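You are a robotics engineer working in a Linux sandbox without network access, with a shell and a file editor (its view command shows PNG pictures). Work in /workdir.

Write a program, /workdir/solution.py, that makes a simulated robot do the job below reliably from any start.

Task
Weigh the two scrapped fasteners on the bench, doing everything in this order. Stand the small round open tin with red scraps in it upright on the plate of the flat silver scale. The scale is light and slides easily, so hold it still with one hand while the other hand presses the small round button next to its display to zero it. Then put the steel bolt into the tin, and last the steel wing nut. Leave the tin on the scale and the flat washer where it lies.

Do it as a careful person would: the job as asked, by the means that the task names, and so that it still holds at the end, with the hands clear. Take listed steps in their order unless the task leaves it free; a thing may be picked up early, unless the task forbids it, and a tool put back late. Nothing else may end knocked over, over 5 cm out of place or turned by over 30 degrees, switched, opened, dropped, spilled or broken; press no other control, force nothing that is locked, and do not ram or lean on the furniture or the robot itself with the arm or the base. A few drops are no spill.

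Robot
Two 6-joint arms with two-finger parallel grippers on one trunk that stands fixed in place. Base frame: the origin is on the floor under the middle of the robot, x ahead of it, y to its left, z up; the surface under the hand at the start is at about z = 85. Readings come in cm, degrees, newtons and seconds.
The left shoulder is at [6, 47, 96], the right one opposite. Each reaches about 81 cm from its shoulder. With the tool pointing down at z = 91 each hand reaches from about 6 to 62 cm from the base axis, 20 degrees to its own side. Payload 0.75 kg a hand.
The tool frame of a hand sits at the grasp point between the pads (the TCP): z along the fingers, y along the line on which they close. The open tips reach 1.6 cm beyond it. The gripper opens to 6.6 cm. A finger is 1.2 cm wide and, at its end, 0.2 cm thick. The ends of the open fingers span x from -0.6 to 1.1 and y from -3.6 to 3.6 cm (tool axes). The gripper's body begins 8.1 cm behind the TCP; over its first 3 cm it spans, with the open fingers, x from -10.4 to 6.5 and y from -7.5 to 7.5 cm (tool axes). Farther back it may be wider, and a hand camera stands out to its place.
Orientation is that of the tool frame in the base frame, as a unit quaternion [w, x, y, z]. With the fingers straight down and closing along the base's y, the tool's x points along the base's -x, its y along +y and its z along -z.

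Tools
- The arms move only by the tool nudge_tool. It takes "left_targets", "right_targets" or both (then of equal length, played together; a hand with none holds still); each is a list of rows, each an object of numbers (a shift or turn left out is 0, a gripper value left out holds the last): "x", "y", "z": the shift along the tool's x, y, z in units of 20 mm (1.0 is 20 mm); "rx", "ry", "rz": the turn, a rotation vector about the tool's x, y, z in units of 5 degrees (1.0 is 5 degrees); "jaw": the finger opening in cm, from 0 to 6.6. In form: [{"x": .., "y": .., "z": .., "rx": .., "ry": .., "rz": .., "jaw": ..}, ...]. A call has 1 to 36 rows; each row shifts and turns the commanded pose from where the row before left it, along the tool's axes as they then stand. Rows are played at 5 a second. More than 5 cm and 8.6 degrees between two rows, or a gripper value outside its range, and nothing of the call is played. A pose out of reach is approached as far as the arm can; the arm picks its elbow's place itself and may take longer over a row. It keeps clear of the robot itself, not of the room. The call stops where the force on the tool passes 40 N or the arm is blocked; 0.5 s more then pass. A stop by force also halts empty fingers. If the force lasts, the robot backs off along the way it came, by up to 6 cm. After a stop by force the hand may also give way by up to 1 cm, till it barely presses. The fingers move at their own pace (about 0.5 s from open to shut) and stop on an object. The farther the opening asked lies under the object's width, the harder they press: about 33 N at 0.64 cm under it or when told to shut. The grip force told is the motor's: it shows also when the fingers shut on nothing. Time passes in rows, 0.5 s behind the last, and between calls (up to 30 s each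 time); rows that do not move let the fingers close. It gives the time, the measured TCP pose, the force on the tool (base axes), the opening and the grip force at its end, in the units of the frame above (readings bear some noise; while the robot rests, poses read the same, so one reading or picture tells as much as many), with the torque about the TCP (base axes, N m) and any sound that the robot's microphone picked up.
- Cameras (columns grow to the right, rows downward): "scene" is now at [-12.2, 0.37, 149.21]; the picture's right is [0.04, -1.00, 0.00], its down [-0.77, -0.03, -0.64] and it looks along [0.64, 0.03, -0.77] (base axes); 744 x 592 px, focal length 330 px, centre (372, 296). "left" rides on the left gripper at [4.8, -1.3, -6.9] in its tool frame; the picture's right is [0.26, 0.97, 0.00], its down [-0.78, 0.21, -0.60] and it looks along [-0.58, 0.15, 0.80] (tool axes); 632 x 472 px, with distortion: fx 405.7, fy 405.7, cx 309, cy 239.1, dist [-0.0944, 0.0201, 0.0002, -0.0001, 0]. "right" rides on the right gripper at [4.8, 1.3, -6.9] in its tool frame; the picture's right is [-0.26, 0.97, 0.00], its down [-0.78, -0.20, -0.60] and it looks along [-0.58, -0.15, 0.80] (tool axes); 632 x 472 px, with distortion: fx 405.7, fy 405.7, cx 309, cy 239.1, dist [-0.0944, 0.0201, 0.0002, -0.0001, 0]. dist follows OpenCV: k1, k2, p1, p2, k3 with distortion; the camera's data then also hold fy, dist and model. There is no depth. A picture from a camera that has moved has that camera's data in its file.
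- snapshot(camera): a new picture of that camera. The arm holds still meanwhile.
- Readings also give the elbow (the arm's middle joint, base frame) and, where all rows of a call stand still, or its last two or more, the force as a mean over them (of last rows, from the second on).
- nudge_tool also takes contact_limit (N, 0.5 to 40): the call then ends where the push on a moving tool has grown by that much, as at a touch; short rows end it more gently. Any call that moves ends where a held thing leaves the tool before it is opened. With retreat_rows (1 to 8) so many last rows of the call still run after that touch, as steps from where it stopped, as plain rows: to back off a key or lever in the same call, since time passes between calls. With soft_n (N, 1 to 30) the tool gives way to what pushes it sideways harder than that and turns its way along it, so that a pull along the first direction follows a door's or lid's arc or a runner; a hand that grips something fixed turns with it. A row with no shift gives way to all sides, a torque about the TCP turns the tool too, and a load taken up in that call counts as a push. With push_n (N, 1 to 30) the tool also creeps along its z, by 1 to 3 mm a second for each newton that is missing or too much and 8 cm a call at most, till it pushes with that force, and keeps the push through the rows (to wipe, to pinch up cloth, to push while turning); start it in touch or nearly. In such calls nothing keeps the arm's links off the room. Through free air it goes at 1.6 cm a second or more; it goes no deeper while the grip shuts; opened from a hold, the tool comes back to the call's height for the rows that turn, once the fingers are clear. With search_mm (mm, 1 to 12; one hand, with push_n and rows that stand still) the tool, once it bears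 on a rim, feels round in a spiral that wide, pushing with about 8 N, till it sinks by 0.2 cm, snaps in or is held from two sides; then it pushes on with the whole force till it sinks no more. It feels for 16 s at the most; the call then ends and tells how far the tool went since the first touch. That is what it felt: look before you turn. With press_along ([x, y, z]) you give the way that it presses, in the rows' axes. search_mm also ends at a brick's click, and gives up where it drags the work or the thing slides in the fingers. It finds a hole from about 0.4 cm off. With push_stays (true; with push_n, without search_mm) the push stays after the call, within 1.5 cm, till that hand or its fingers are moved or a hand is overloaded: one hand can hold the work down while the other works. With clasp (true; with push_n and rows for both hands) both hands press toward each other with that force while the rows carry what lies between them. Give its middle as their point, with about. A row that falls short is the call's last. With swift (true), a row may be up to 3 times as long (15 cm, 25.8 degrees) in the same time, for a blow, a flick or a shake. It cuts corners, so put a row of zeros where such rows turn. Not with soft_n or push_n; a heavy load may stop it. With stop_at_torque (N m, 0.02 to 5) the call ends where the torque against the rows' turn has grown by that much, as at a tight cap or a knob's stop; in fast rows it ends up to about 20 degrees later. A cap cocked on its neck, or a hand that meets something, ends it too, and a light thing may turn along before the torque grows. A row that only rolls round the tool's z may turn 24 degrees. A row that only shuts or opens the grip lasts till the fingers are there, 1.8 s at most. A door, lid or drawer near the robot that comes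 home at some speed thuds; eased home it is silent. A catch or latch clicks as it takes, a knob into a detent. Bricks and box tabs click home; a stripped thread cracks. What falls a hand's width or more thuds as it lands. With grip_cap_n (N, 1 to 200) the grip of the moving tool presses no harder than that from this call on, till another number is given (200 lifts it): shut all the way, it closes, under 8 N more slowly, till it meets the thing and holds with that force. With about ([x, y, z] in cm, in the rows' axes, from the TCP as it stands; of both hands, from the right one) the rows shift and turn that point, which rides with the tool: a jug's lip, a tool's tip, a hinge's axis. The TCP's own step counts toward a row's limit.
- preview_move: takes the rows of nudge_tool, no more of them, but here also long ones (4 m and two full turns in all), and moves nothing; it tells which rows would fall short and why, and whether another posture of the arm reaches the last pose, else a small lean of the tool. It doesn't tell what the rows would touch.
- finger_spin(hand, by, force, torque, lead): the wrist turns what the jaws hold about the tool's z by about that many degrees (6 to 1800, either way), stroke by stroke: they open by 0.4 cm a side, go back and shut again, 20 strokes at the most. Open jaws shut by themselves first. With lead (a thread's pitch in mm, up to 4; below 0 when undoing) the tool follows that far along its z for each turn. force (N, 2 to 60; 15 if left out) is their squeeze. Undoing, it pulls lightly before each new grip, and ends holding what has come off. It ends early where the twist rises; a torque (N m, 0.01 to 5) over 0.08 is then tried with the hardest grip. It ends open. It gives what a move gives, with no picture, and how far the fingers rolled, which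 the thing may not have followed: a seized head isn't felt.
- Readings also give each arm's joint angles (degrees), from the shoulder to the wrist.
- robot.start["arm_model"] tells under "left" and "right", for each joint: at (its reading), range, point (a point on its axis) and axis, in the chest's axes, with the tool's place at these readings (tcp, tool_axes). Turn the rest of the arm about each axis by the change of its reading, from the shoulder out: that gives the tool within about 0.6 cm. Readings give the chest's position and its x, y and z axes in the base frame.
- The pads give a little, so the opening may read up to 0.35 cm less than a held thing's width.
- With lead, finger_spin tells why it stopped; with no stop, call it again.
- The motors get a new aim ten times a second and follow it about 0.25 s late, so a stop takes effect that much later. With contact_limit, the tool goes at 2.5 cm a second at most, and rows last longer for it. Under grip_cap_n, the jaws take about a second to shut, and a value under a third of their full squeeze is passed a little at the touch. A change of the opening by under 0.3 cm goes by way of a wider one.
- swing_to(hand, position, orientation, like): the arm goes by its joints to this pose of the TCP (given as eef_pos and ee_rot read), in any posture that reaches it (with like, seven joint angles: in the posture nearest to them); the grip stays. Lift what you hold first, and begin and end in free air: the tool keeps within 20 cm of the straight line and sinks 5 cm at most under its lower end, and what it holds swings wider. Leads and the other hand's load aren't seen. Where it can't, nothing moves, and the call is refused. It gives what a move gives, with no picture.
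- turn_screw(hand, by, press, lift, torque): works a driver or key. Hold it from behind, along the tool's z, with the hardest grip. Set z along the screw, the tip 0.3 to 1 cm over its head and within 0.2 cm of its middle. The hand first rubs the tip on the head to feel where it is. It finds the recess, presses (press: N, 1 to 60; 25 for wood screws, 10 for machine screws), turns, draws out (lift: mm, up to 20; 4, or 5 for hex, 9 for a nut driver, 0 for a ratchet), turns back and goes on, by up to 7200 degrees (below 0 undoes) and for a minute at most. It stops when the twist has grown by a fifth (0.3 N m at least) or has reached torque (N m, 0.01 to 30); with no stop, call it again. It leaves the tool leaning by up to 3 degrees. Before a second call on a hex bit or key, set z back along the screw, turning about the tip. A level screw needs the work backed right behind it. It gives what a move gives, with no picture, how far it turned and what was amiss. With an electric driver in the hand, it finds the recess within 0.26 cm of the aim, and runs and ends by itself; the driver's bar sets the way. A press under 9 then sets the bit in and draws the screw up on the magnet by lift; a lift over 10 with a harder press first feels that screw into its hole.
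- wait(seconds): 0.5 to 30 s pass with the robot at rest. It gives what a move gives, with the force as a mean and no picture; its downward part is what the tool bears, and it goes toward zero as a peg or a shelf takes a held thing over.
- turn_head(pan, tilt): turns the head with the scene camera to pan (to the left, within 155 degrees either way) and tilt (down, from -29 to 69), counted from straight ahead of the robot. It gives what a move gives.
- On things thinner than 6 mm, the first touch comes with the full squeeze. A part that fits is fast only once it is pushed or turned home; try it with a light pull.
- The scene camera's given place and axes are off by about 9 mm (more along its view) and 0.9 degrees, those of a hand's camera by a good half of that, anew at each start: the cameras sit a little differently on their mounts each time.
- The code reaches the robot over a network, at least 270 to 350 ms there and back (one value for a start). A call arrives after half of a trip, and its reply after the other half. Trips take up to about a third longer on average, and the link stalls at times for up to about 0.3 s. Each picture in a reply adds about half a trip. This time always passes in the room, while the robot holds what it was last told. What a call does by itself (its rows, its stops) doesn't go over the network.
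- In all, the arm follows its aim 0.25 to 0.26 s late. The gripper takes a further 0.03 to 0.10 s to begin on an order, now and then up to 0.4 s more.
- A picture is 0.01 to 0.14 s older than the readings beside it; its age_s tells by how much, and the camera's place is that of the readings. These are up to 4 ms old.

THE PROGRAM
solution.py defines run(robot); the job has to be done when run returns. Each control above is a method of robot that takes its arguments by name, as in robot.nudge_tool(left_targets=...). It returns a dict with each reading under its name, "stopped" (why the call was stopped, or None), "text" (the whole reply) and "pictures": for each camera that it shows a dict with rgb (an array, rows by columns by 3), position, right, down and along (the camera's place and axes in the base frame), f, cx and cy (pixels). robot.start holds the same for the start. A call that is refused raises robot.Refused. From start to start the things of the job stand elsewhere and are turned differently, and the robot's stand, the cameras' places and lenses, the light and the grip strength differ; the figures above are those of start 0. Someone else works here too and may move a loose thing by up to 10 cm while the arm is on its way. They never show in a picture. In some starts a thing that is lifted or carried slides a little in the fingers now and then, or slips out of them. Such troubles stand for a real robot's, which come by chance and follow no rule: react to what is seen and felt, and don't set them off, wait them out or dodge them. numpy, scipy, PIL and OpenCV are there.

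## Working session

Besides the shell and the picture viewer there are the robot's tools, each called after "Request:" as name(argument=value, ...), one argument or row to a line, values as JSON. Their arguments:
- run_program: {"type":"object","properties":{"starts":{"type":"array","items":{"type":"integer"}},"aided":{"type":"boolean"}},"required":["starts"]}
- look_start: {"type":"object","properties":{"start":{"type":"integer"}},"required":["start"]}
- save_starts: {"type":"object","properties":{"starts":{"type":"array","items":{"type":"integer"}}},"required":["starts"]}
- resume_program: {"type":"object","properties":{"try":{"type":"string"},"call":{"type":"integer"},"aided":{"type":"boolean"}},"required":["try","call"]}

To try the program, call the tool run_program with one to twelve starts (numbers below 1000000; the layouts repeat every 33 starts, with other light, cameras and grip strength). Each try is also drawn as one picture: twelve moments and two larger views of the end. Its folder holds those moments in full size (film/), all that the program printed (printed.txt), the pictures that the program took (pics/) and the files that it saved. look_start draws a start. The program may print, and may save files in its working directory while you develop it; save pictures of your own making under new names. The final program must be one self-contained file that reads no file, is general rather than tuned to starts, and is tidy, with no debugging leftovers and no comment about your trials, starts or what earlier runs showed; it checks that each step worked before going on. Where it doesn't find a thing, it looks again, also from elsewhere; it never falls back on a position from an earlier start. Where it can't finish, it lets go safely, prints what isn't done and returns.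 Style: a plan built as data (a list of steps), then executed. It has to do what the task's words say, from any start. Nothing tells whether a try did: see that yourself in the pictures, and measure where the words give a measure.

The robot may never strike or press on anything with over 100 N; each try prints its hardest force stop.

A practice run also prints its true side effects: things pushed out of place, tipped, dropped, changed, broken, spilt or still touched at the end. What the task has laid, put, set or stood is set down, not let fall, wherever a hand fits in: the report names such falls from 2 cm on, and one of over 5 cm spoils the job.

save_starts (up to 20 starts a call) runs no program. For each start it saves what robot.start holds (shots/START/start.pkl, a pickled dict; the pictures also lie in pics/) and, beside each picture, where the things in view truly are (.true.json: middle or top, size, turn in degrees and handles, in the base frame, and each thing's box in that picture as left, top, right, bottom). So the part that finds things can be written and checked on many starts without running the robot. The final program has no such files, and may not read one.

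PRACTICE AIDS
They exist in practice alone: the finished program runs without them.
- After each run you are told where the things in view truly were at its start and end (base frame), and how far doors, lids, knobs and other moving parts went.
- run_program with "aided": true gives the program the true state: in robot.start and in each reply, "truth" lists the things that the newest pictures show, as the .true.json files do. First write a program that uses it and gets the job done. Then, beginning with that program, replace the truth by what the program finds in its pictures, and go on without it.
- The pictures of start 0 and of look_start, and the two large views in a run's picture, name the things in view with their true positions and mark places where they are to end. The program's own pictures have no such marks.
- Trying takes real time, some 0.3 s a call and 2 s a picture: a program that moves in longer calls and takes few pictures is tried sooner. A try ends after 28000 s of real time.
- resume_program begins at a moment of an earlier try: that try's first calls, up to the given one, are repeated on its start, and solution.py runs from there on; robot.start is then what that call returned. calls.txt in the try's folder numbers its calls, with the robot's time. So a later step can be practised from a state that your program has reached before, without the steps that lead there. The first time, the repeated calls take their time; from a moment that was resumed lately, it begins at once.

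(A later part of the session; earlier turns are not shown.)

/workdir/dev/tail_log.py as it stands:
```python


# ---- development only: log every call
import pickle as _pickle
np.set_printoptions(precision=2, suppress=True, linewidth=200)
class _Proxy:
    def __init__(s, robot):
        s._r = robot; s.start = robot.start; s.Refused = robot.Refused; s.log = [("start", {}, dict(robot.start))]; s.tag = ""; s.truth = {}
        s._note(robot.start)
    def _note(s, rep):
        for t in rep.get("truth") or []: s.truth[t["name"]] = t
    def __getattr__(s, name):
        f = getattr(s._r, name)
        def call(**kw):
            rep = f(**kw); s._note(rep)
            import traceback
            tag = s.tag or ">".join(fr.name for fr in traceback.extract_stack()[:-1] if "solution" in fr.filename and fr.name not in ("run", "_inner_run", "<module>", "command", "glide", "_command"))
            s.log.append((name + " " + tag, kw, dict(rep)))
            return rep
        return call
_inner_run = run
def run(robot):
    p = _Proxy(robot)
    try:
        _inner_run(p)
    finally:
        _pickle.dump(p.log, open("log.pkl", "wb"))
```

```bash
cd /workdir && cat build.sh && wc -l src/*.py && ./build.sh dev && tail -5 solution.py && ls runs | tail -20
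```

```text
#!/bin/bash
cd /workdir; cat src/[a-f]_*.py > solution.py; [ -n "$1" ] && cat dev/tail_log.py >> solution.py; [ "$1" = drop ] && cat dev/tail_drop.py >> solution.py; python -c "import solution"
   90 src/a_head.py
  182 src/b_vision.py
  118 src/c_parts.py
  314 src/d_arm.py
  115 src/e_plan.py
  415 src/f_job.py
 1234 total
    p = _Proxy(robot)
    try:
        _inner_run(p)
    finally:
        _pickle.dump(p.log, open("log.pkl", "wb"))
013_start186
013_start189
014_start191
014_start193
014_start194
014_start195
014_start196
014_start197
015_start193
016_start193
017_start193
018_start198
018_start200
018_start202
018_start208
019_start200
019_start202
019_start213
019_start219
019_start228
```

```bash
cd /workdir && cat src/a_head.py src/b_vision.py
```

```text
"""Weigh a bolt and a wing nut in a tin on a bench scale, with two arms.

The scene camera finds the things roughly and the hand cameras place them
exactly. Each hand camera is calibrated on its own fingertips, and each arm on
the level top of the scale. Lengths are in cm and angles in degrees.
"""
import itertools
from collections import namedtuple

import cv2
import numpy as np
from scipy.ndimage import map_coordinates
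from scipy.optimize import least_squares
from scipy.spatial.transform import Rotation

# The bench and the things. A place is (x, y, z, yaw); the scale's own x runs from its
# display to its far end, and its origin is the middle of its top.
BENCH = 85.0
PLATE = BENCH + 1.8
BENCH_MIDDLE, BENCH_HALF = (43.0, 3.0), (27.0, 65.0)
SCALE_HALF = np.array([11.0, 8.5])
PAN = (1.8, 0.0, 0.0)
DISPLAY, DISPLAY_HALF = (-8.6, 0.0, 0.0), (1.21, 3.0)
BUTTON = (-8.6, -5.5, 0.3)
HOLD_SPOT = (-8.4, 5.8, 0.0)
TIN_RADIUS = 4.4
TIN_HEIGHT = 7.0
PART_HEIGHT = 0.8
LOOK_HEIGHT = PLATE + TIN_HEIGHT + 3.2
SAFE_HEIGHT = LOOK_HEIGHT + 2.0

# The arms, and the hand in its tool frame.
UPPER_ARM, FOREARM, WRIST = 30.58, 30.0, 19.97
MAX_SPAN, MIN_REACH, MAX_REACH, MAX_ROLL = 59.5, 20.0, 71.0, 140.0
MAX_FRICTION = 12.0
TIP = np.array([0.2, 0.0, 1.6])
WIDE_OPEN = 6.6
DOWN = np.diag([-1.0, 1.0, -1.0])
UP = np.array([0.0, 0.0, 1.0])

# How things are handled.
PINCH_JAW, PINCH_DEPTH, TIN_TAPER, MAX_TIN_LEAN = 3.4, 3.3, 4.0, 33
PART_JAW, NARROW_JAW, RELEASE_JAW, DEEPEST, RELAY_COST = 3.8, 2.3, 1.7, 5.2, 14.0
HEAD_POSES = [(0, 55), (20, 62), (-20, 48)]
ATTEMPTS = 5


class StepFailed(Exception):
    """An attempt did not work out; the step may be tried again."""


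def turn(vector):
    """The rotation matrix of a rotation vector."""
    return Rotation.from_rotvec(vector, degrees=True).as_matrix()


def rotation_vector(matrix):
    return Rotation.from_matrix(matrix).as_rotvec(degrees=True)


def heading(angle):
    """The level unit vector at this angle from the x axis."""
    return np.array([np.cos(np.radians(angle)), np.sin(np.radians(angle)), 0.0])


def bearing(vector):
    return np.degrees(np.arctan2(vector[1], vector[0]))


def wrap(angle, period=360.0):
    return (angle + period / 2) % period - period / 2


def apart(a, b):
    """The level distance between two points."""
    return float(np.hypot(a[0] - b[0], a[1] - b[1]))


def on_thing(place, local):
    """Points given in a thing's own frame, in the base frame."""
    return place[:3] + np.asarray(local) @ turn(place[3] * UP).T


def scale_gap(scale, points):
    """The level distance of points from the scale's edge, negative on the scale."""
    local = ((np.asarray(points)[..., :3] - scale[:3]) @ turn(scale[3] * UP))[..., :2]
    beyond = np.abs(local) - SCALE_HALF
    return np.linalg.norm(np.maximum(beyond, 0), axis=-1) + np.minimum(beyond.max(-1), 0)


# ---------------------------------------------------------------- pictures

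def camera_axes(picture):
    axes = np.array([picture["right"], picture["down"], picture["along"]], float).T
    return Rotation.from_matrix(axes).as_matrix()


def blur(image, sigma):
    return cv2.GaussianBlur(image.astype(np.float32), (0, 0), sigma)


def masked_blur(image, mask, sigma):
    return blur(np.where(mask, image, 0), sigma) / (blur(mask, sigma) + 1e-6)


def disc(radius):
    size = 2 * max(1, int(round(radius))) + 1
    return cv2.getStructuringElement(cv2.MORPH_ELLIPSE, (size, size))


def morph(mask, operation, radius):
    return cv2.morphologyEx(mask.astype(np.uint8), operation, disc(radius)) > 0


def read_off(image, pixels, outside=np.nan):
    return map_coordinates(image, [pixels[..., 1], pixels[..., 0]], order=1, cval=outside)


def level_grid(middle, half, step):
    """Points on a level plane, indexed by x and then y."""
    xs, ys = (m + step * np.arange(-int(h / step), int(h / step) + 1) for m, h in zip(middle, half))
    return np.stack(np.meshgrid(xs, ys, [middle[2]], indexing="ij"), -1)[:, :, 0]


class View:
    """A picture with its camera's pose.

    Its channels are log brightness and two log colour ratios, which shadows hardly
    change: tint is high on steel and low on the greenish bench and display, and red
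    is high inside the tin.
    """

    def __init__(self, picture):
        self.axes, self.eye = camera_axes(picture), np.array(picture["position"], float)
        self.focal = np.array([picture["f"], picture.get("fy", picture["f"])])
        self.centre = np.array([picture["cx"], picture["cy"]])
        self.k1, self.k2 = picture.get("dist", (0.0, 0.0))[:2]
        self.grey = picture["rgb"].astype(np.float32).mean(2)
        red, green, blue = np.moveaxis(np.log(blur(picture["rgb"], 1.0) + 10), 2, 0)
        self.channels = {"light": np.log(blur(self.grey, 0.6) + 10),
                         "tint": (red + blue) / 2 - green, "red": red - green}
        self.hidden = np.zeros(self.grey.shape, np.float32)
        self.tool = None

    def hide(self, pixels, margin):
        """Mark the convex hull of these pixels as covered."""
        hull = cv2.convexHull(np.clip(pixels, -5000, 5000).astype(np.int32))
        cv2.fillConvexPoly(self.hidden, hull, 1.0)
        cv2.polylines(self.hidden, [hull], True, 1.0, 2 * margin)

    def project(self, points, axes=None, eye=None):
        local = (points - (self.eye if eye is None else eye)) @ (self.axes if axes is None else axes)
        flat = local[..., :2] / np.maximum(local[..., 2:], 0.5)
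        r2 = np.minimum((flat ** 2).sum(-1, keepdims=True), 1.5)
        return flat * (1 + self.k1 * r2 + self.k2 * r2 ** 2) * self.focal + self.centre

    def sample(self, channel, points):
        """A channel's values at points in the room; NaN where they can't be seen."""
        pixels = self.project(points)
        values = read_off(self.channels[channel], pixels)
        return np.where(read_off(self.hidden, pixels, 1.0) > 0, np.nan, values)

    def pixel_size(self, point):
        return np.linalg.norm(point[:3] - self.eye) / self.focal[0]


# A stretch of a thing's outline: the channel falls by about `contrast` going outward.
Edge = namedtuple("Edge", "points normals channel contrast")
Outline = namedtuple("Outline", "edges grain slack")
Sighting = namedtuple("Sighting", "place tilt spread support")


def round_edge(middle, radius, count, channel, contrast):
    normals = np.array([heading(a) for a in np.arange(count) * 360 / count])
    return Edge(middle + radius * normals, normals, channel, contrast)


def box_edge(middle, half, corner, spacing, channel, contrast):
    points, normals = [], []
    for axis, sign in itertools.product((0, 1), (-1, 1)):
        normal, along, run = sign * np.eye(3)[axis], np.eye(3)[1 - axis], half[1 - axis] - corner
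        for offset in np.linspace(-run, run, int(2 * run / spacing) + 2):
            points.append(middle + half[axis] * normal + offset * along)
            normals.append(normal)
    return Edge(np.array(points), np.array(normals), channel, contrast)


ORIGIN = np.zeros(3)
SCALE_OUTLINE = Outline([box_edge(-0.12 * UP, SCALE_HALF, 2.1, 0.9, "tint", 0.025),
                         box_edge(DISPLAY, DISPLAY_HALF, 0.3, 0.45, "tint", -0.04),
                         round_edge(BUTTON - 0.1 * UP, 0.9, 14, "light", -0.35)], 0.65, 0.12)
TIN_OUTLINE = Outline([round_edge(ORIGIN, TIN_RADIUS, 45, "red", 0.05),
                       round_edge(ORIGIN, TIN_RADIUS - 0.08, 45, "light", -0.25)], 0.5, 0.2)
BOLT_OUTLINE = Outline([box_edge(ORIGIN, (2.9, 0.32), 0.2, 0.15, "tint", 0.03)], 0.3, 0.14)
NUT_OUTLINE = Outline([round_edge(ORIGIN, 0.38, 14, "light", -0.8),
                       round_edge(ORIGIN, 0.66, 14, "tint", 0.025)], 0.16, 0.12)


def search(view, outline, middle, half, yaws):
    """The level places within `half` of `middle` where most of the outline shows, with their share of votes."""
    step = outline.grain / 2
    pad = int(max(np.linalg.norm(edge.points, axis=1).max() for edge in outline.edges) / step) + 4
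    grid = level_grid(middle, np.add(half, pad * step), step)
    rows, columns = np.array(grid.shape[:2]) - 2 * pad
    maps = [(view.sample(edge.channel, grid) / edge.contrast).astype(np.float32) for edge in outline.edges]
    tallies = np.zeros((len(yaws), rows, columns), np.float32)
    for yaw, votes in zip(yaws, tallies):
        for edge, image in zip(outline.edges, maps):
            inner, outer = (np.rint((edge.points / step + d * edge.normals) @ turn(yaw * UP).T).astype(int) + pad
                            for d in (-2, 2))
            for (i, j, _), (k, m, _) in zip(inner, outer):
                fall = image[i:i + rows, j:j + columns] - image[k:k + rows, m:m + columns]
                votes += cv2.patchNaNs(np.clip(fall, -0.5, 1) - 0.3, 0)
    best = blur(tallies.max(0), 1.0) / sum(len(edge.points) for edge in outline.edges)
    for _ in range(3):
        i, j = np.unravel_index(best.argmax(), best.shape)
        yield np.r_[grid[i + pad, j + pad], yaws[tallies[:, i, j].argmax()]], best[i, j]
        cv2.circle(best, (int(j), int(i)), 4, -np.inf, -1)


def trace(view, edge, axes, origin, reach):
    """Near an edge's expected place, the sight lines to where it shows (NaN where it doesn't)."""
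    step = view.pixel_size(origin) / 2
    offsets = step * np.arange(-int(reach / step) - 4, int(reach / step) + 5)
    sideways = np.cross(UP, edge.normals)
    line = edge.points[:, None] + offsets[:, None] * edge.normals[:, None]
    profile = np.mean([view.sample(edge.channel, origin + (line + d * sideways[:, None]) @ axes.T)
                       for d in (-0.12, 0.0, 0.12)], 0) / edge.contrast
    fall = np.nan_to_num(profile[:, :-8] - profile[:, 8:], nan=-1)
    rays = origin + line[np.arange(len(line)), fall.argmax(1) + 4] @ axes.T - view.eye
    rays[fall.max(1) < 0.35] = np.nan
    return rays


def fit(view, outline, guess, height_doubt=0.05, tilt_doubt=0.2):
    """Lay an outline exactly on the picture, starting from a level place."""
    points = np.concatenate([edge.points for edge in outline.edges])
    normals = np.concatenate([edge.normals for edge in outline.edges])
    pixel = view.pixel_size(guess)

    def axes_of(state):
        return turn([state[4], state[5], 0]) @ turn(state[3] * UP)

    def misses(state, rays, seen):
        eye, rays = (view.eye - state[:3]) @ axes_of(state), rays[seen] @ axes_of(state)
        hits = eye + rays * ((points[seen, 2] - eye[2]) / rays[:, 2])[:, None]
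        return ((hits - points[seen]) * normals[seen]).sum(1) / pixel

    state = start = np.r_[guess, 0.0, 0.0]
    doubt = np.array([3.0, 3.0, height_doubt, 20.0, tilt_doubt, tilt_doubt])
    for reach in np.maximum(outline.grain * np.array([1.8, 1.2, 0.75, 0.45]), 3 * pixel):
        rays = np.concatenate([trace(view, edge, axes_of(state), state[:3], reach) for edge in outline.edges])
        seen = np.isfinite(rays[:, 0])
        for _ in range(3):
            weights = 0.5 / np.sqrt(1 + (3 * misses(state, rays, seen) * pixel / reach) ** 2)
            result = least_squares(lambda s: np.r_[misses(s, rays, seen) * weights, (s - start) / doubt], state)
            state = result.x
    found = (np.abs(misses(state, rays, seen)) < max(1.5, outline.slack / pixel)).sum()
    in_view = np.isfinite(view.sample("light", state[:3] + points @ axes_of(state).T)).sum()
    support = found / max(in_view, min(40, 0.5 * len(points)))
    return Sighting(state[:4], state[4:], np.linalg.inv(result.jac.T @ result.jac), support)


def find(view, outline, middle, half, yaws=(0,), **doubts):
    found = [(fit(view, outline, guess, **doubts), votes) for guess, votes in search(view, outline, middle, half, yaws)]
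    return max(found, key=lambda pair: pair[0].support + pair[1])[0]


def find_scale_near(view, place):
    return find(view, SCALE_OUTLINE, place, (2.5, 2.5), place[3] + np.arange(-6, 7, 3), height_doubt=0.3)
```

```bash
cd /workdir && cat src/c_parts.py src/d_arm.py
```

```text
def crossing(view, points, z):
    """Where the sight lines to these points pass a height."""
    return view.eye + (points - view.eye) * (z - view.eye[2]) / (points[..., 2:] - view.eye[2])


def behind_tin(view, tin, points):
    """Whether the tin stands on these points or hides them from the camera."""
    return np.any([np.linalg.norm((crossing(view, points, z) - tin[:3])[..., :2], axis=-1) < TIN_RADIUS + 0.8
                   for z in np.linspace(tin[2] - TIN_HEIGHT, tin[2], 6)], 0)


def patches(mask):
    count, labels = cv2.connectedComponents(mask.astype(np.uint8))
    return (labels == label for label in range(1, count))


def open_bench(view, grid, step, scale, tin):
    """Where on a level grid the bench shows, with the small things on it."""
    light, tint = view.sample("light", grid), view.sample("tint", grid)
    behind_scale = np.minimum(*(scale_gap(scale, crossing(view, grid, z)) for z in (BENCH, PLATE))) < 1.0
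    covered = np.isnan(light) | behind_tin(view, tin, grid) | behind_scale
    if covered.mean() > 0.9:
        return np.zeros_like(covered)
    tint = masked_blur(tint, ~covered, 0.5 / step)
    bright = ~covered & (light > np.percentile(light[~covered], 85) - 0.5)
    bench = morph(bright & (np.abs(tint - np.percentile(tint[bright], 30)) < 0.016), cv2.MORPH_OPEN, 1.0 / step)
    outline = np.zeros(bench.shape, np.uint8)
    if bench.any():
        cv2.fillConvexPoly(outline, cv2.convexHull(cv2.findNonZero((bench | behind_scale).astype(np.uint8))), 1)
    free = morph(outline, cv2.MORPH_ERODE, 5 + 0.5 / step) & ~covered
    for patch in patches(morph(free & ~bench, cv2.MORPH_OPEN, 0.8 / step)):
        if np.ptp(grid[patch], axis=0).max() > 9:
            free &= ~morph(patch, cv2.MORPH_DILATE, 1.2 / step)
    return free


def open_plate(view, grid, step, scale, tin):
    """Where on a level grid the bare top of the scale shows."""
    local = (crossing(view, grid, PLATE) - scale[:3]) @ turn(scale[3] * UP)
    controls = (local[..., 0] < -6.9) & (local[..., 1] < 3.5) & (local[..., 1] > -7.0)
    return (np.isfinite(view.sample("light", grid)) & (scale_gap(scale, crossing(view, grid, PLATE)) < -0.7)
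            & ~controls & ~behind_tin(view, tin, grid))


Blob = namedtuple("Blob", "place length width shade contrast")


def spot_blobs(view, middle, half, surface, scale, tin):
    """Small things that lie on the bench or the scale, by their sharp contrast to a smooth ground."""
    middle = np.r_[middle[:2], surface + PART_HEIGHT]
    grain = max(0.15, 1.6 * view.pixel_size(middle))
    step = grain / 2.5
    grid = level_grid(middle, half, step)
    free = (open_bench if surface == BENCH else open_plate)(view, grid, step, scale, tin)
    light = view.sample("light", grid)
    ripple = np.where(free, light - masked_blur(light, free, 2.5), 0)
    detail = np.sqrt(blur(ripple ** 2, 1.7))
    blobs = []
    for patch in patches(morph(free & (detail > 0.03), cv2.MORPH_CLOSE, 0.4 / step)):
        contrast = detail[patch].max()
        core = patch & (detail > min(0.35 * contrast, 0.05))
        if contrast > 0.06 and core.sum() * step ** 2 > 0.8:
            points = grid[core][:, :2]
            axes = np.linalg.eigh(np.cov(points.T))[1]
            low, high = np.percentile(points @ axes, [0.5, 99.5], axis=0)
            ground = np.median(light[morph(patch, cv2.MORPH_DILATE, 1.0 / step) & free])
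            place = np.r_[axes @ (low + high) / 2, middle[2], bearing(axes[:, 1])]
            blobs.append(Blob(place, *(high - low)[::-1], np.nanmean(light[core]) - ground, contrast))
    return blobs


Part = namedtuple("Part", "name outline yaws support lengths half_size twists thickest")
BOLT = Part("bolt", BOLT_OUTLINE, range(0, 180, 5), 0.58, (4.8, 7.5), (2.9, 0.8, 1.7), (0,), 1.3)
WING_NUT = Part("wing nut", NUT_OUTLINE, (0,), 0.72, (2.0, 4.8), (1.9, 0.6, 1.9), (0, -15, 15, -30, 30), 2.2)


def find_part(view, part, near, surface, scale, tin, tumbled):
    """A fastener's place in a close view. One that has tumbled may lie in any way, so its size has to do."""
    faintest, longest = (0.12, part.lengths[1]) if surface == BENCH else (0.25, 9.0)
    blobs = [blob for blob in spot_blobs(view, near, (10, 10), surface, scale, tin) if blob.width > 1.1]
    blobs.sort(key=lambda blob: apart(blob.place, near))
    for blob in blobs:
        sighting = find(view, part.outline, blob.place, [part.half_size[0]] * 2, part.yaws)
        plain = surface == BENCH and blob.length > part.lengths[0]
        if sighting.support > (part.support if plain else 0.75):
            return np.r_[sighting.place[:3], (sighting if part is BOLT else blob).place[3]]
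    for blob in blobs if tumbled else ():
        washer = surface == BENCH and blob.length < 3.1 and blob.width > 0.75 * blob.length
        if part.lengths[0] < blob.length < longest and blob.contrast > faintest and not washer:
            return blob.place
    return None


Text = namedtuple("Text", "glare ink")
TEXT_GRID = level_grid(DISPLAY, np.subtract(DISPLAY_HALF, 0.2), 0.04)
TEXT_BAND = np.s_[7:-7, 10:-10]


def read_display(view, scale):
    """The dark strokes on the display, straightened, and how much glare spoils them."""
    light = blur(view.sample("light", on_thing(scale, TEXT_GRID)), 1.0)
    ground = cv2.morphologyEx(light, cv2.MORPH_CLOSE, disc(14))[TEXT_BAND]
    depth = ground - light[TEXT_BAND]
    if np.isnan(light).any() or depth.max() < 0.1:
        return Text(np.inf, None)
    ink = depth / np.maximum(blur(cv2.dilate(depth, disc(9)), 4.0), 0.3 * depth.max())
    return Text(np.ptp(ground) / depth.max(), ink)


def shows_zero(ink):
    """Whether the text is as short as one digit and the unit."""
    return np.abs(TEXT_GRID[TEXT_BAND][0, ink.mean(0) > 0.35, 1]).max(initial=0) < 1.75


def same_text(ink, other):
    return cv2.matchTemplate(blur(ink, 1.5), blur(other, 1.5)[4:-4, 4:-4], cv2.TM_CCOEFF_NORMED).max() > 0.8


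# ---------------------------------------------------------------- the hands

class Pose:
    """Where the fingertips are, how the hand is turned, and which way it leans from straight down."""

    def __init__(self, tip, yaw=0.0, lean=(0.0, 0.0)):
        self.tip, self.yaw, self.lean = np.array(tip[:3], float), yaw, np.array(lean[:2], float)
        self.axes = turn([self.lean[1], -self.lean[0], 0]) @ turn(yaw * UP) @ DOWN

    def shifted(self, shift):
        return Pose(self.tip + shift, self.yaw, self.lean)

    def at_height(self, z):
        return self.shifted((z - self.tip[2]) * UP)

    def drawn_back(self, distance):
        return self.shifted(-distance * self.axes[:, 2])

    def toward(self, goal, share):
        return Pose(*(a + share * (b - a) for a, b in
                      ((self.tip, goal.tip), (self.yaw, goal.yaw), (self.lean, goal.lean))))

    def locate(self, local):
        """Points given in the tool frame, in the base frame."""
        return self.tip + (local - TIP) @ self.axes.T


def finger_edge(side, x_end, outer, back, jaw):
    """Points on one of the four edges of a tapered finger, `back` behind its end."""
    x = 0.705 + 0.205 * back if x_end > 0 else -0.275 - 0.357 * back
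    y = jaw / 2 + (0.213 + 0.424 * back if outer else 0.098 * back)
    return np.column_stack([x, side * y, TIP[2] - back])


def finger_shape(side, jaw, length):
    back = np.linspace(0, length, int(length / 0.5) + 1)
    return np.concatenate([finger_edge(side, x_end, outer, back, jaw) for x_end in (-1, 1) for outer in (0, 1)])


def box_points(*spans):
    return np.array(list(itertools.product(*(np.linspace(a, b, int((b - a) / 2.5) + 2) for a, b in spans))))


def carriage_shape(side, jaw):
    return box_points((-3.4, 2.6), (jaw / 2, jaw / 2 + 3.6), (-8.1, -4.2)) * [1, side, 1]


def hand_shape(jaw):
    """Points all over the fingers, the camera and the front of the gripper's body."""
    return np.concatenate([finger_shape(-1, jaw, 8.0), finger_shape(1, jaw, 8.0),
                           box_points((3.3, 6.5), (-3.0, 3.0), (-8.1, -5.8)),
                           box_points((-10.4, 6.5), (-7.5, 7.5), (-11.1, -8.1))])


def finger_silhouette():
    """Points along the open fingers' outline as the hand camera sees it: (points, tangents, inward)."""
    back, pieces = np.linspace(0.3, 3.0, 14), []
    for side in (-1, 1):
        corners = [finger_edge(side, x_end, 0, np.zeros(1), WIDE_OPEN)[0] for x_end in (-1, 1)]
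        for points, inward in ((finger_edge(side, -1, 0, back, WIDE_OPEN), (1, 0, 0)),
                               (finger_edge(side, 1, 1, back, WIDE_OPEN), (-1, 0, 0)),
                               (np.linspace(*corners, 10)[1:-1], (0, 0, -1))):
            pieces.append([points, np.gradient(points, axis=0), np.tile(inward, (len(points), 1))])
    return (np.concatenate(piece) for piece in zip(*pieces))


def calibrate_mount(views, axes, eye):
    """The hand camera's true pose in the tool frame, from pictures of the wide open fingers."""
    points, tangents, inward = finger_silhouette()
    project = views[0].project
    grey = np.mean([view.grey for view in views], 0)

    def outline(state):
        return project(points, turn(state[3:]) @ axes, eye + state[:3])

    pixels = project(points, axes, eye)
    along = project(points + 0.05 * tangents, axes, eye) - pixels
    normals = along[:, ::-1] * [-1, 1] / np.linalg.norm(along, axis=1, keepdims=True)
    normals *= np.sign(((pixels - project(points + 0.01 * inward, axes, eye)) * normals).sum(1, keepdims=True))

    shifts = np.array(list(itertools.product(*(np.arange(-r, r + 0.01, 0.1) for r in (1.3, 1.1, 1.9)))))
    light = np.log(blur(grey, 1.5) + 15)
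    pixels = project(points, axes, (eye + shifts)[:, None])
    rise = read_off(light, pixels + 4 * normals, 0.0) - read_off(light, pixels - 4 * normals, 9.0)
    state = np.r_[shifts[np.clip(rise, -0.5, 1).mean(1).argmax()], 0, 0, 0]
    for reach in (6, 3):
        line = outline(state)[:, None] + np.arange(-reach, reach, 0.25)[:, None] * normals[:, None]
        profile = read_off(blur(grey, 0.8), line, 0.0)
        rise = profile[:, 4:] - profile[:, :-4]
        edge, seen = line[np.arange(len(line)), rise.argmax(1) + 2], rise.max(1) > 8
        state = least_squares(lambda s: np.r_[((outline(s) - edge) * normals).sum(1) * seen, s[:3] / 0.6, s[3:] / 0.3],
                              state, loss="soft_l1").x
    support = np.mean(seen & (np.abs(((outline(state) - edge) * normals).sum(1)) < 1.5))
    return turn(state[3:]) @ axes, eye + state[:3], support


class Arm:
    """One arm. All its poses are true ones: the readings, corrected by its estimated joint offsets."""

    def __init__(self, robot, readings, side):
        self.robot, self.readings, self.side = robot, readings, side
        self.shoulder = np.add(readings["arm_model"][side]["point"][1], readings["chest position"])
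        axes, tcp = self.read_tool()
        first = View(readings["pictures"][side])
        self.mount = self.told_mount = (axes.T @ first.axes, (first.eye - tcp) @ axes)
        self.finger_views = [first]
        self.calibrated = False
        self.offsets, self.spread = np.zeros(9), np.diag([2.0] * 6 + [0.3] * 3) ** 2
        self.scene_offset = np.zeros(4)
        self.picked_at = self.carry_height = None

    def read(self, name):
        return self.readings[f"{self.side}_{name}"]

    def read_tool(self):
        return Rotation.from_quat(np.roll(self.read("ee_rot"), -1)).as_matrix(), np.array(self.read("eef_pos"), float)

    def error_model(self, axes, tcp):
        """How the tool's place and turn follow from six joint offsets and a shift of the whole arm."""
        wrist = tcp - WRIST * axes[:, 2]
        span = min(np.linalg.norm(wrist - self.shoulder), UPPER_ARM + FOREARM - 0.01)
        outward = (wrist - self.shoulder) / np.linalg.norm(wrist - self.shoulder)
        hinge = heading(bearing(outward) + 90)
        along = (span ** 2 + UPPER_ARM ** 2 - FOREARM ** 2) / (2 * span)
        elbow = self.shoulder + along * outward + np.sqrt(UPPER_ARM ** 2 - along ** 2) * np.cross(outward, hinge)
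        joints = np.array([UP, hinge, hinge, wrist - elbow, np.cross(wrist - elbow, axes[:, 2]), axes[:, 2]])
        joints /= np.linalg.norm(joints, axis=1, keepdims=True)
        levers = tcp - np.array([self.shoulder, self.shoulder, elbow, wrist, wrist, wrist])
        return np.block([[np.radians(np.cross(joints, levers)).T, np.eye(3)], [joints.T, np.zeros((3, 3))]])

    def corrected(self, axes, tcp):
        error = self.error_model(axes, tcp) @ self.offsets
        return turn(error[3:]) @ axes, tcp + error[:3]

    def pose(self):
        axes, tcp = self.corrected(*self.read_tool())
        lean = heading(bearing(axes[:, 2])) * np.degrees(np.arccos(np.clip(-axes[2, 2], -1, 1)))
        upright = turn([-lean[1], lean[0], 0]) @ axes
        return self.posed(tcp + axes @ TIP, bearing(-upright[:, 0]), lean)

    def azimuth(self, point):
        return bearing(point[:3] - self.shoulder)

    def posed(self, tip, yaw, lean):
        """A pose whose yaw is counted the way the wrist has to roll to it."""
        return Pose(tip, self.azimuth(tip) + wrap(yaw - self.azimuth(tip)), lean)

    def overreach(self, pose):
        """By how much a pose lies beyond the arm's level reach."""
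        wrist = pose.locate(-WRIST * UP)
        return apart(wrist, self.shoulder) - np.sqrt(MAX_SPAN ** 2 - (wrist[2] - self.shoulder[2]) ** 2)

    def elbow_bend(self, pose):
        span = np.linalg.norm(pose.locate(-WRIST * UP) - self.shoulder)
        return 2 * np.degrees(np.arccos(min(span / (UPPER_ARM + FOREARM), 1)))

    def reaches(self, pose, spare=0.0):
        return (self.overreach(pose) <= -spare and apart(pose.tip, self.shoulder) > MIN_REACH
                and abs(pose.yaw - self.azimuth(pose.tip)) < MAX_ROLL)

    def within_reach(self, pose):
        return pose.shifted(-max(self.overreach(pose), 0) * heading(self.azimuth(pose.locate(-WRIST * UP))))

    # Moving

    def command(self, rows, **options):
        """Play rows. One stop is let pass where the arm is stretched, as friction alone reads near the limit there."""
        stopped_before = self.readings.pop("stopped", None)
        self.readings.pop("heard", None)
        self.readings.update(self.robot.nudge_tool(**{f"{self.side}_targets": rows}, **options))
        if self.readings["stopped"] and (stopped_before or self.overreach(self.pose()) < -4.0):
            raise StepFailed(f"the {self.side} arm was stopped: {self.readings['stopped']}")

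    def glide(self, goal, pace):
        """One call's stretch of the straight way to a pose, slow where the elbow is nearly straight.

        Returns True if it was the last stretch.
        """
        start = self.pose()

        def along(shares):
            return [start] + [self.within_reach(start.toward(goal, share)) for share in shares[1:]]

        shares = np.linspace(0, 1, 21)
        bends = np.minimum([self.elbow_bend(pose) for pose in along(shares)], 42)
        angle = abs(goal.yaw - start.yaw) + np.linalg.norm(goal.lean - start.lean)
        even = max(np.linalg.norm(goal.tip - start.tip), angle / 2.4, 0.01) / pace / 20
        rows_needed = np.r_[0, np.cumsum(np.maximum(even, np.abs(np.diff(bends)) / 1.6))]
        count = int(rows_needed[-1]) + 1
        path = along(np.interp(np.linspace(0, rows_needed[-1], count + 1)[:17], rows_needed, shares))
        rows = []
        for a, b in zip(path, path[1:]):
            shift, twist = (b.locate(np.zeros(3)) - a.locate(np.zeros(3))) @ a.axes, rotation_vector(a.axes.T @ b.axes)
            rows.append(dict(zip(("x", "y", "z", "rx", "ry", "rz"), np.r_[shift / 2, twist / 5].tolist())))
        self.command(rows)
        return count == len(rows)

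    def move(self, goal, tolerance=0.8, pace=3.0):
        """Go to a pose and make up for what friction holds the soft joints back.

        A hand on its way down is never raised again, so that the friction keeps its direction.
        """
        goal = self.within_reach(goal)
        sinking, corrections = goal.tip[2] < self.pose().tip[2] + 0.3, 0
        for _ in range(12):
            now = self.pose()
            aim = goal.at_height(now.tip[2]) if sinking and 0 < goal.tip[2] - now.tip[2] < 0.8 else goal
            turned = np.linalg.norm(rotation_vector(now.axes.T @ aim.axes))
            if apart(aim.tip, now.tip) < tolerance and abs(aim.tip - now.tip)[2] < max(tolerance, 0.3) and turned < 3:
                return
            if corrections == 4:
                break
            corrections += self.glide(aim, pace)
        if np.linalg.norm(goal.tip - self.pose().tip) > tolerance + 0.8:
            raise StepFailed(f"the {self.side} hand didn't get where it was sent")

    def travel(self, goal, height, tolerance=0.8, pace=3.0):
        """Go to a pose by a way that is no lower than `height`."""
        now = self.pose()
        if now.tip[2] < height - 0.8:
            self.move(now.at_height(height), pace=pace)
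        if goal.tip[2] < height:
            self.move(goal.at_height(height), 2.0, pace)
        self.move(goal, tolerance, pace)

    def lower(self, above, goal):
        """Ease down the line from one pose to another. Returns how far short a touch has stopped the hand."""
        for _ in range(12):
            before = self.pose().tip[2]
            if before < goal.tip[2] + 0.3:
                break
            share = (above.tip[2] - before + 1.6) / (above.tip[2] - goal.tip[2])
            self.glide(above.toward(goal, np.clip(share, 0, 1)), 1.0)
            if before - self.pose().tip[2] < 0.4 and self.read("contact_force")[2] > MAX_FRICTION:
                break
        return self.pose().tip[2] - goal.tip[2]

    def touch_down(self, height, force, **options):
        """Creep down to a surface that the fingertips should meet at `height`; returns by how much they missed it."""
        downward = (self.read_tool()[0].T @ -UP).tolist()
        for count in range(10):
            before = self.pose().tip[2]
            self.command([{}] * 6, push_n=force, press_along=downward, **options)
            now = self.pose().tip[2]
            if (count and before - now < 0.08) or now < height - 2.0 or self.readings.get("heard") == "click":
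                break
        return now - height

    def land(self, at, force, tolerance=0.2, **options):
        """Aim from just above a pose, then come down until something bears the hand; returns as touch_down does."""
        above = at.shifted(2.2 * UP)
        self.move(above, tolerance, 1.5)
        self.lower(above, at.shifted(0.7 * UP))
        return self.touch_down(at.tip[2], force, **options)

    def set_jaw(self, opening):
        if abs(opening - self.read("finger_gap")) > 0.15:
            self.command([{"jaw": opening}])

    def holds(self):
        return self.picked_at is not None and self.read("finger_gap") > 0.08

    # Looking

    def viewpoint(self, target, distance, yaw=None):
        """The most upright pose, high above everything, that shows a point just off the fingertips."""
        yaw = self.azimuth(target) if yaw is None else yaw
        sight = np.array([-0.41, -0.07 * np.sign(self.told_mount[1][1]), 0.91])
        for lean in range(0, 45, 5):
            pose = self.posed(target[:3], yaw, lean * heading(self.azimuth(target)))
            pose = pose.shifted(target[:3] - pose.locate(self.mount[1] + distance * sight))
            ray = pose.axes @ sight
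            pose = pose.shifted(ray * max(LOOK_HEIGHT - pose.tip[2], 0) / min(ray[2], -0.3))
            if self.overreach(pose) < -2.0:
                break
        return pose

    def look(self):
        view = View(self.robot.snapshot(camera=self.side)["pictures"][self.side])
        axes = view.axes @ self.told_mount[0].T
        view.tool = (axes, view.eye - axes @ self.told_mount[1])
        jaw = self.read("finger_gap")
        if not self.calibrated and jaw > WIDE_OPEN - 0.15:
            self.finger_views.append(view)
            *self.mount, support = calibrate_mount(self.finger_views, *self.told_mount)
            self.calibrated = support > 0.7
        for side in (-1, 1):
            for shape in (finger_shape(side, jaw, 6.5), carriage_shape(side, jaw)):
                view.hide(view.project(shape, *self.mount), 5)
        return self.place_camera(view)

    def place_camera(self, view):
        axes, tcp = self.corrected(*view.tool)
        view.axes, view.eye = axes @ self.mount[0], tcp + axes @ self.mount[1]
        return view

    def learn(self, view, sighting, height):
        """Refine the joint offsets by a sighting of something level at a known height (a Kalman step).

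        Returns the thing's place as it follows from the new offsets.
        """
        model = self.error_model(*view.tool)
        lever = sighting.place[:3] - view.tool[1]
        observed = np.vstack([model[2] + np.radians(np.cross(model[3:].T, lever))[:, 2], model[3:5]])
        noise = sighting.spread[np.ix_((2, 4, 5), (2, 4, 5))] + np.diag([0.1, 0.25, 0.25]) ** 2
        self.spread += np.diag([0.1] * 6 + [0.05] * 3) ** 2
        gain = self.spread @ observed.T @ np.linalg.inv(observed @ self.spread @ observed.T + noise)
        self.offsets += gain @ np.r_[height - sighting.place[2], -sighting.tilt]
        self.spread -= gain @ observed @ self.spread
        middle, direction = np.array([sighting.place[:3] - view.eye, heading(sighting.place[3])]) @ view.axes
        self.place_camera(view)
        return np.r_[(view.eye + view.axes @ middle)[:2], height, bearing(view.axes @ direction)]
```

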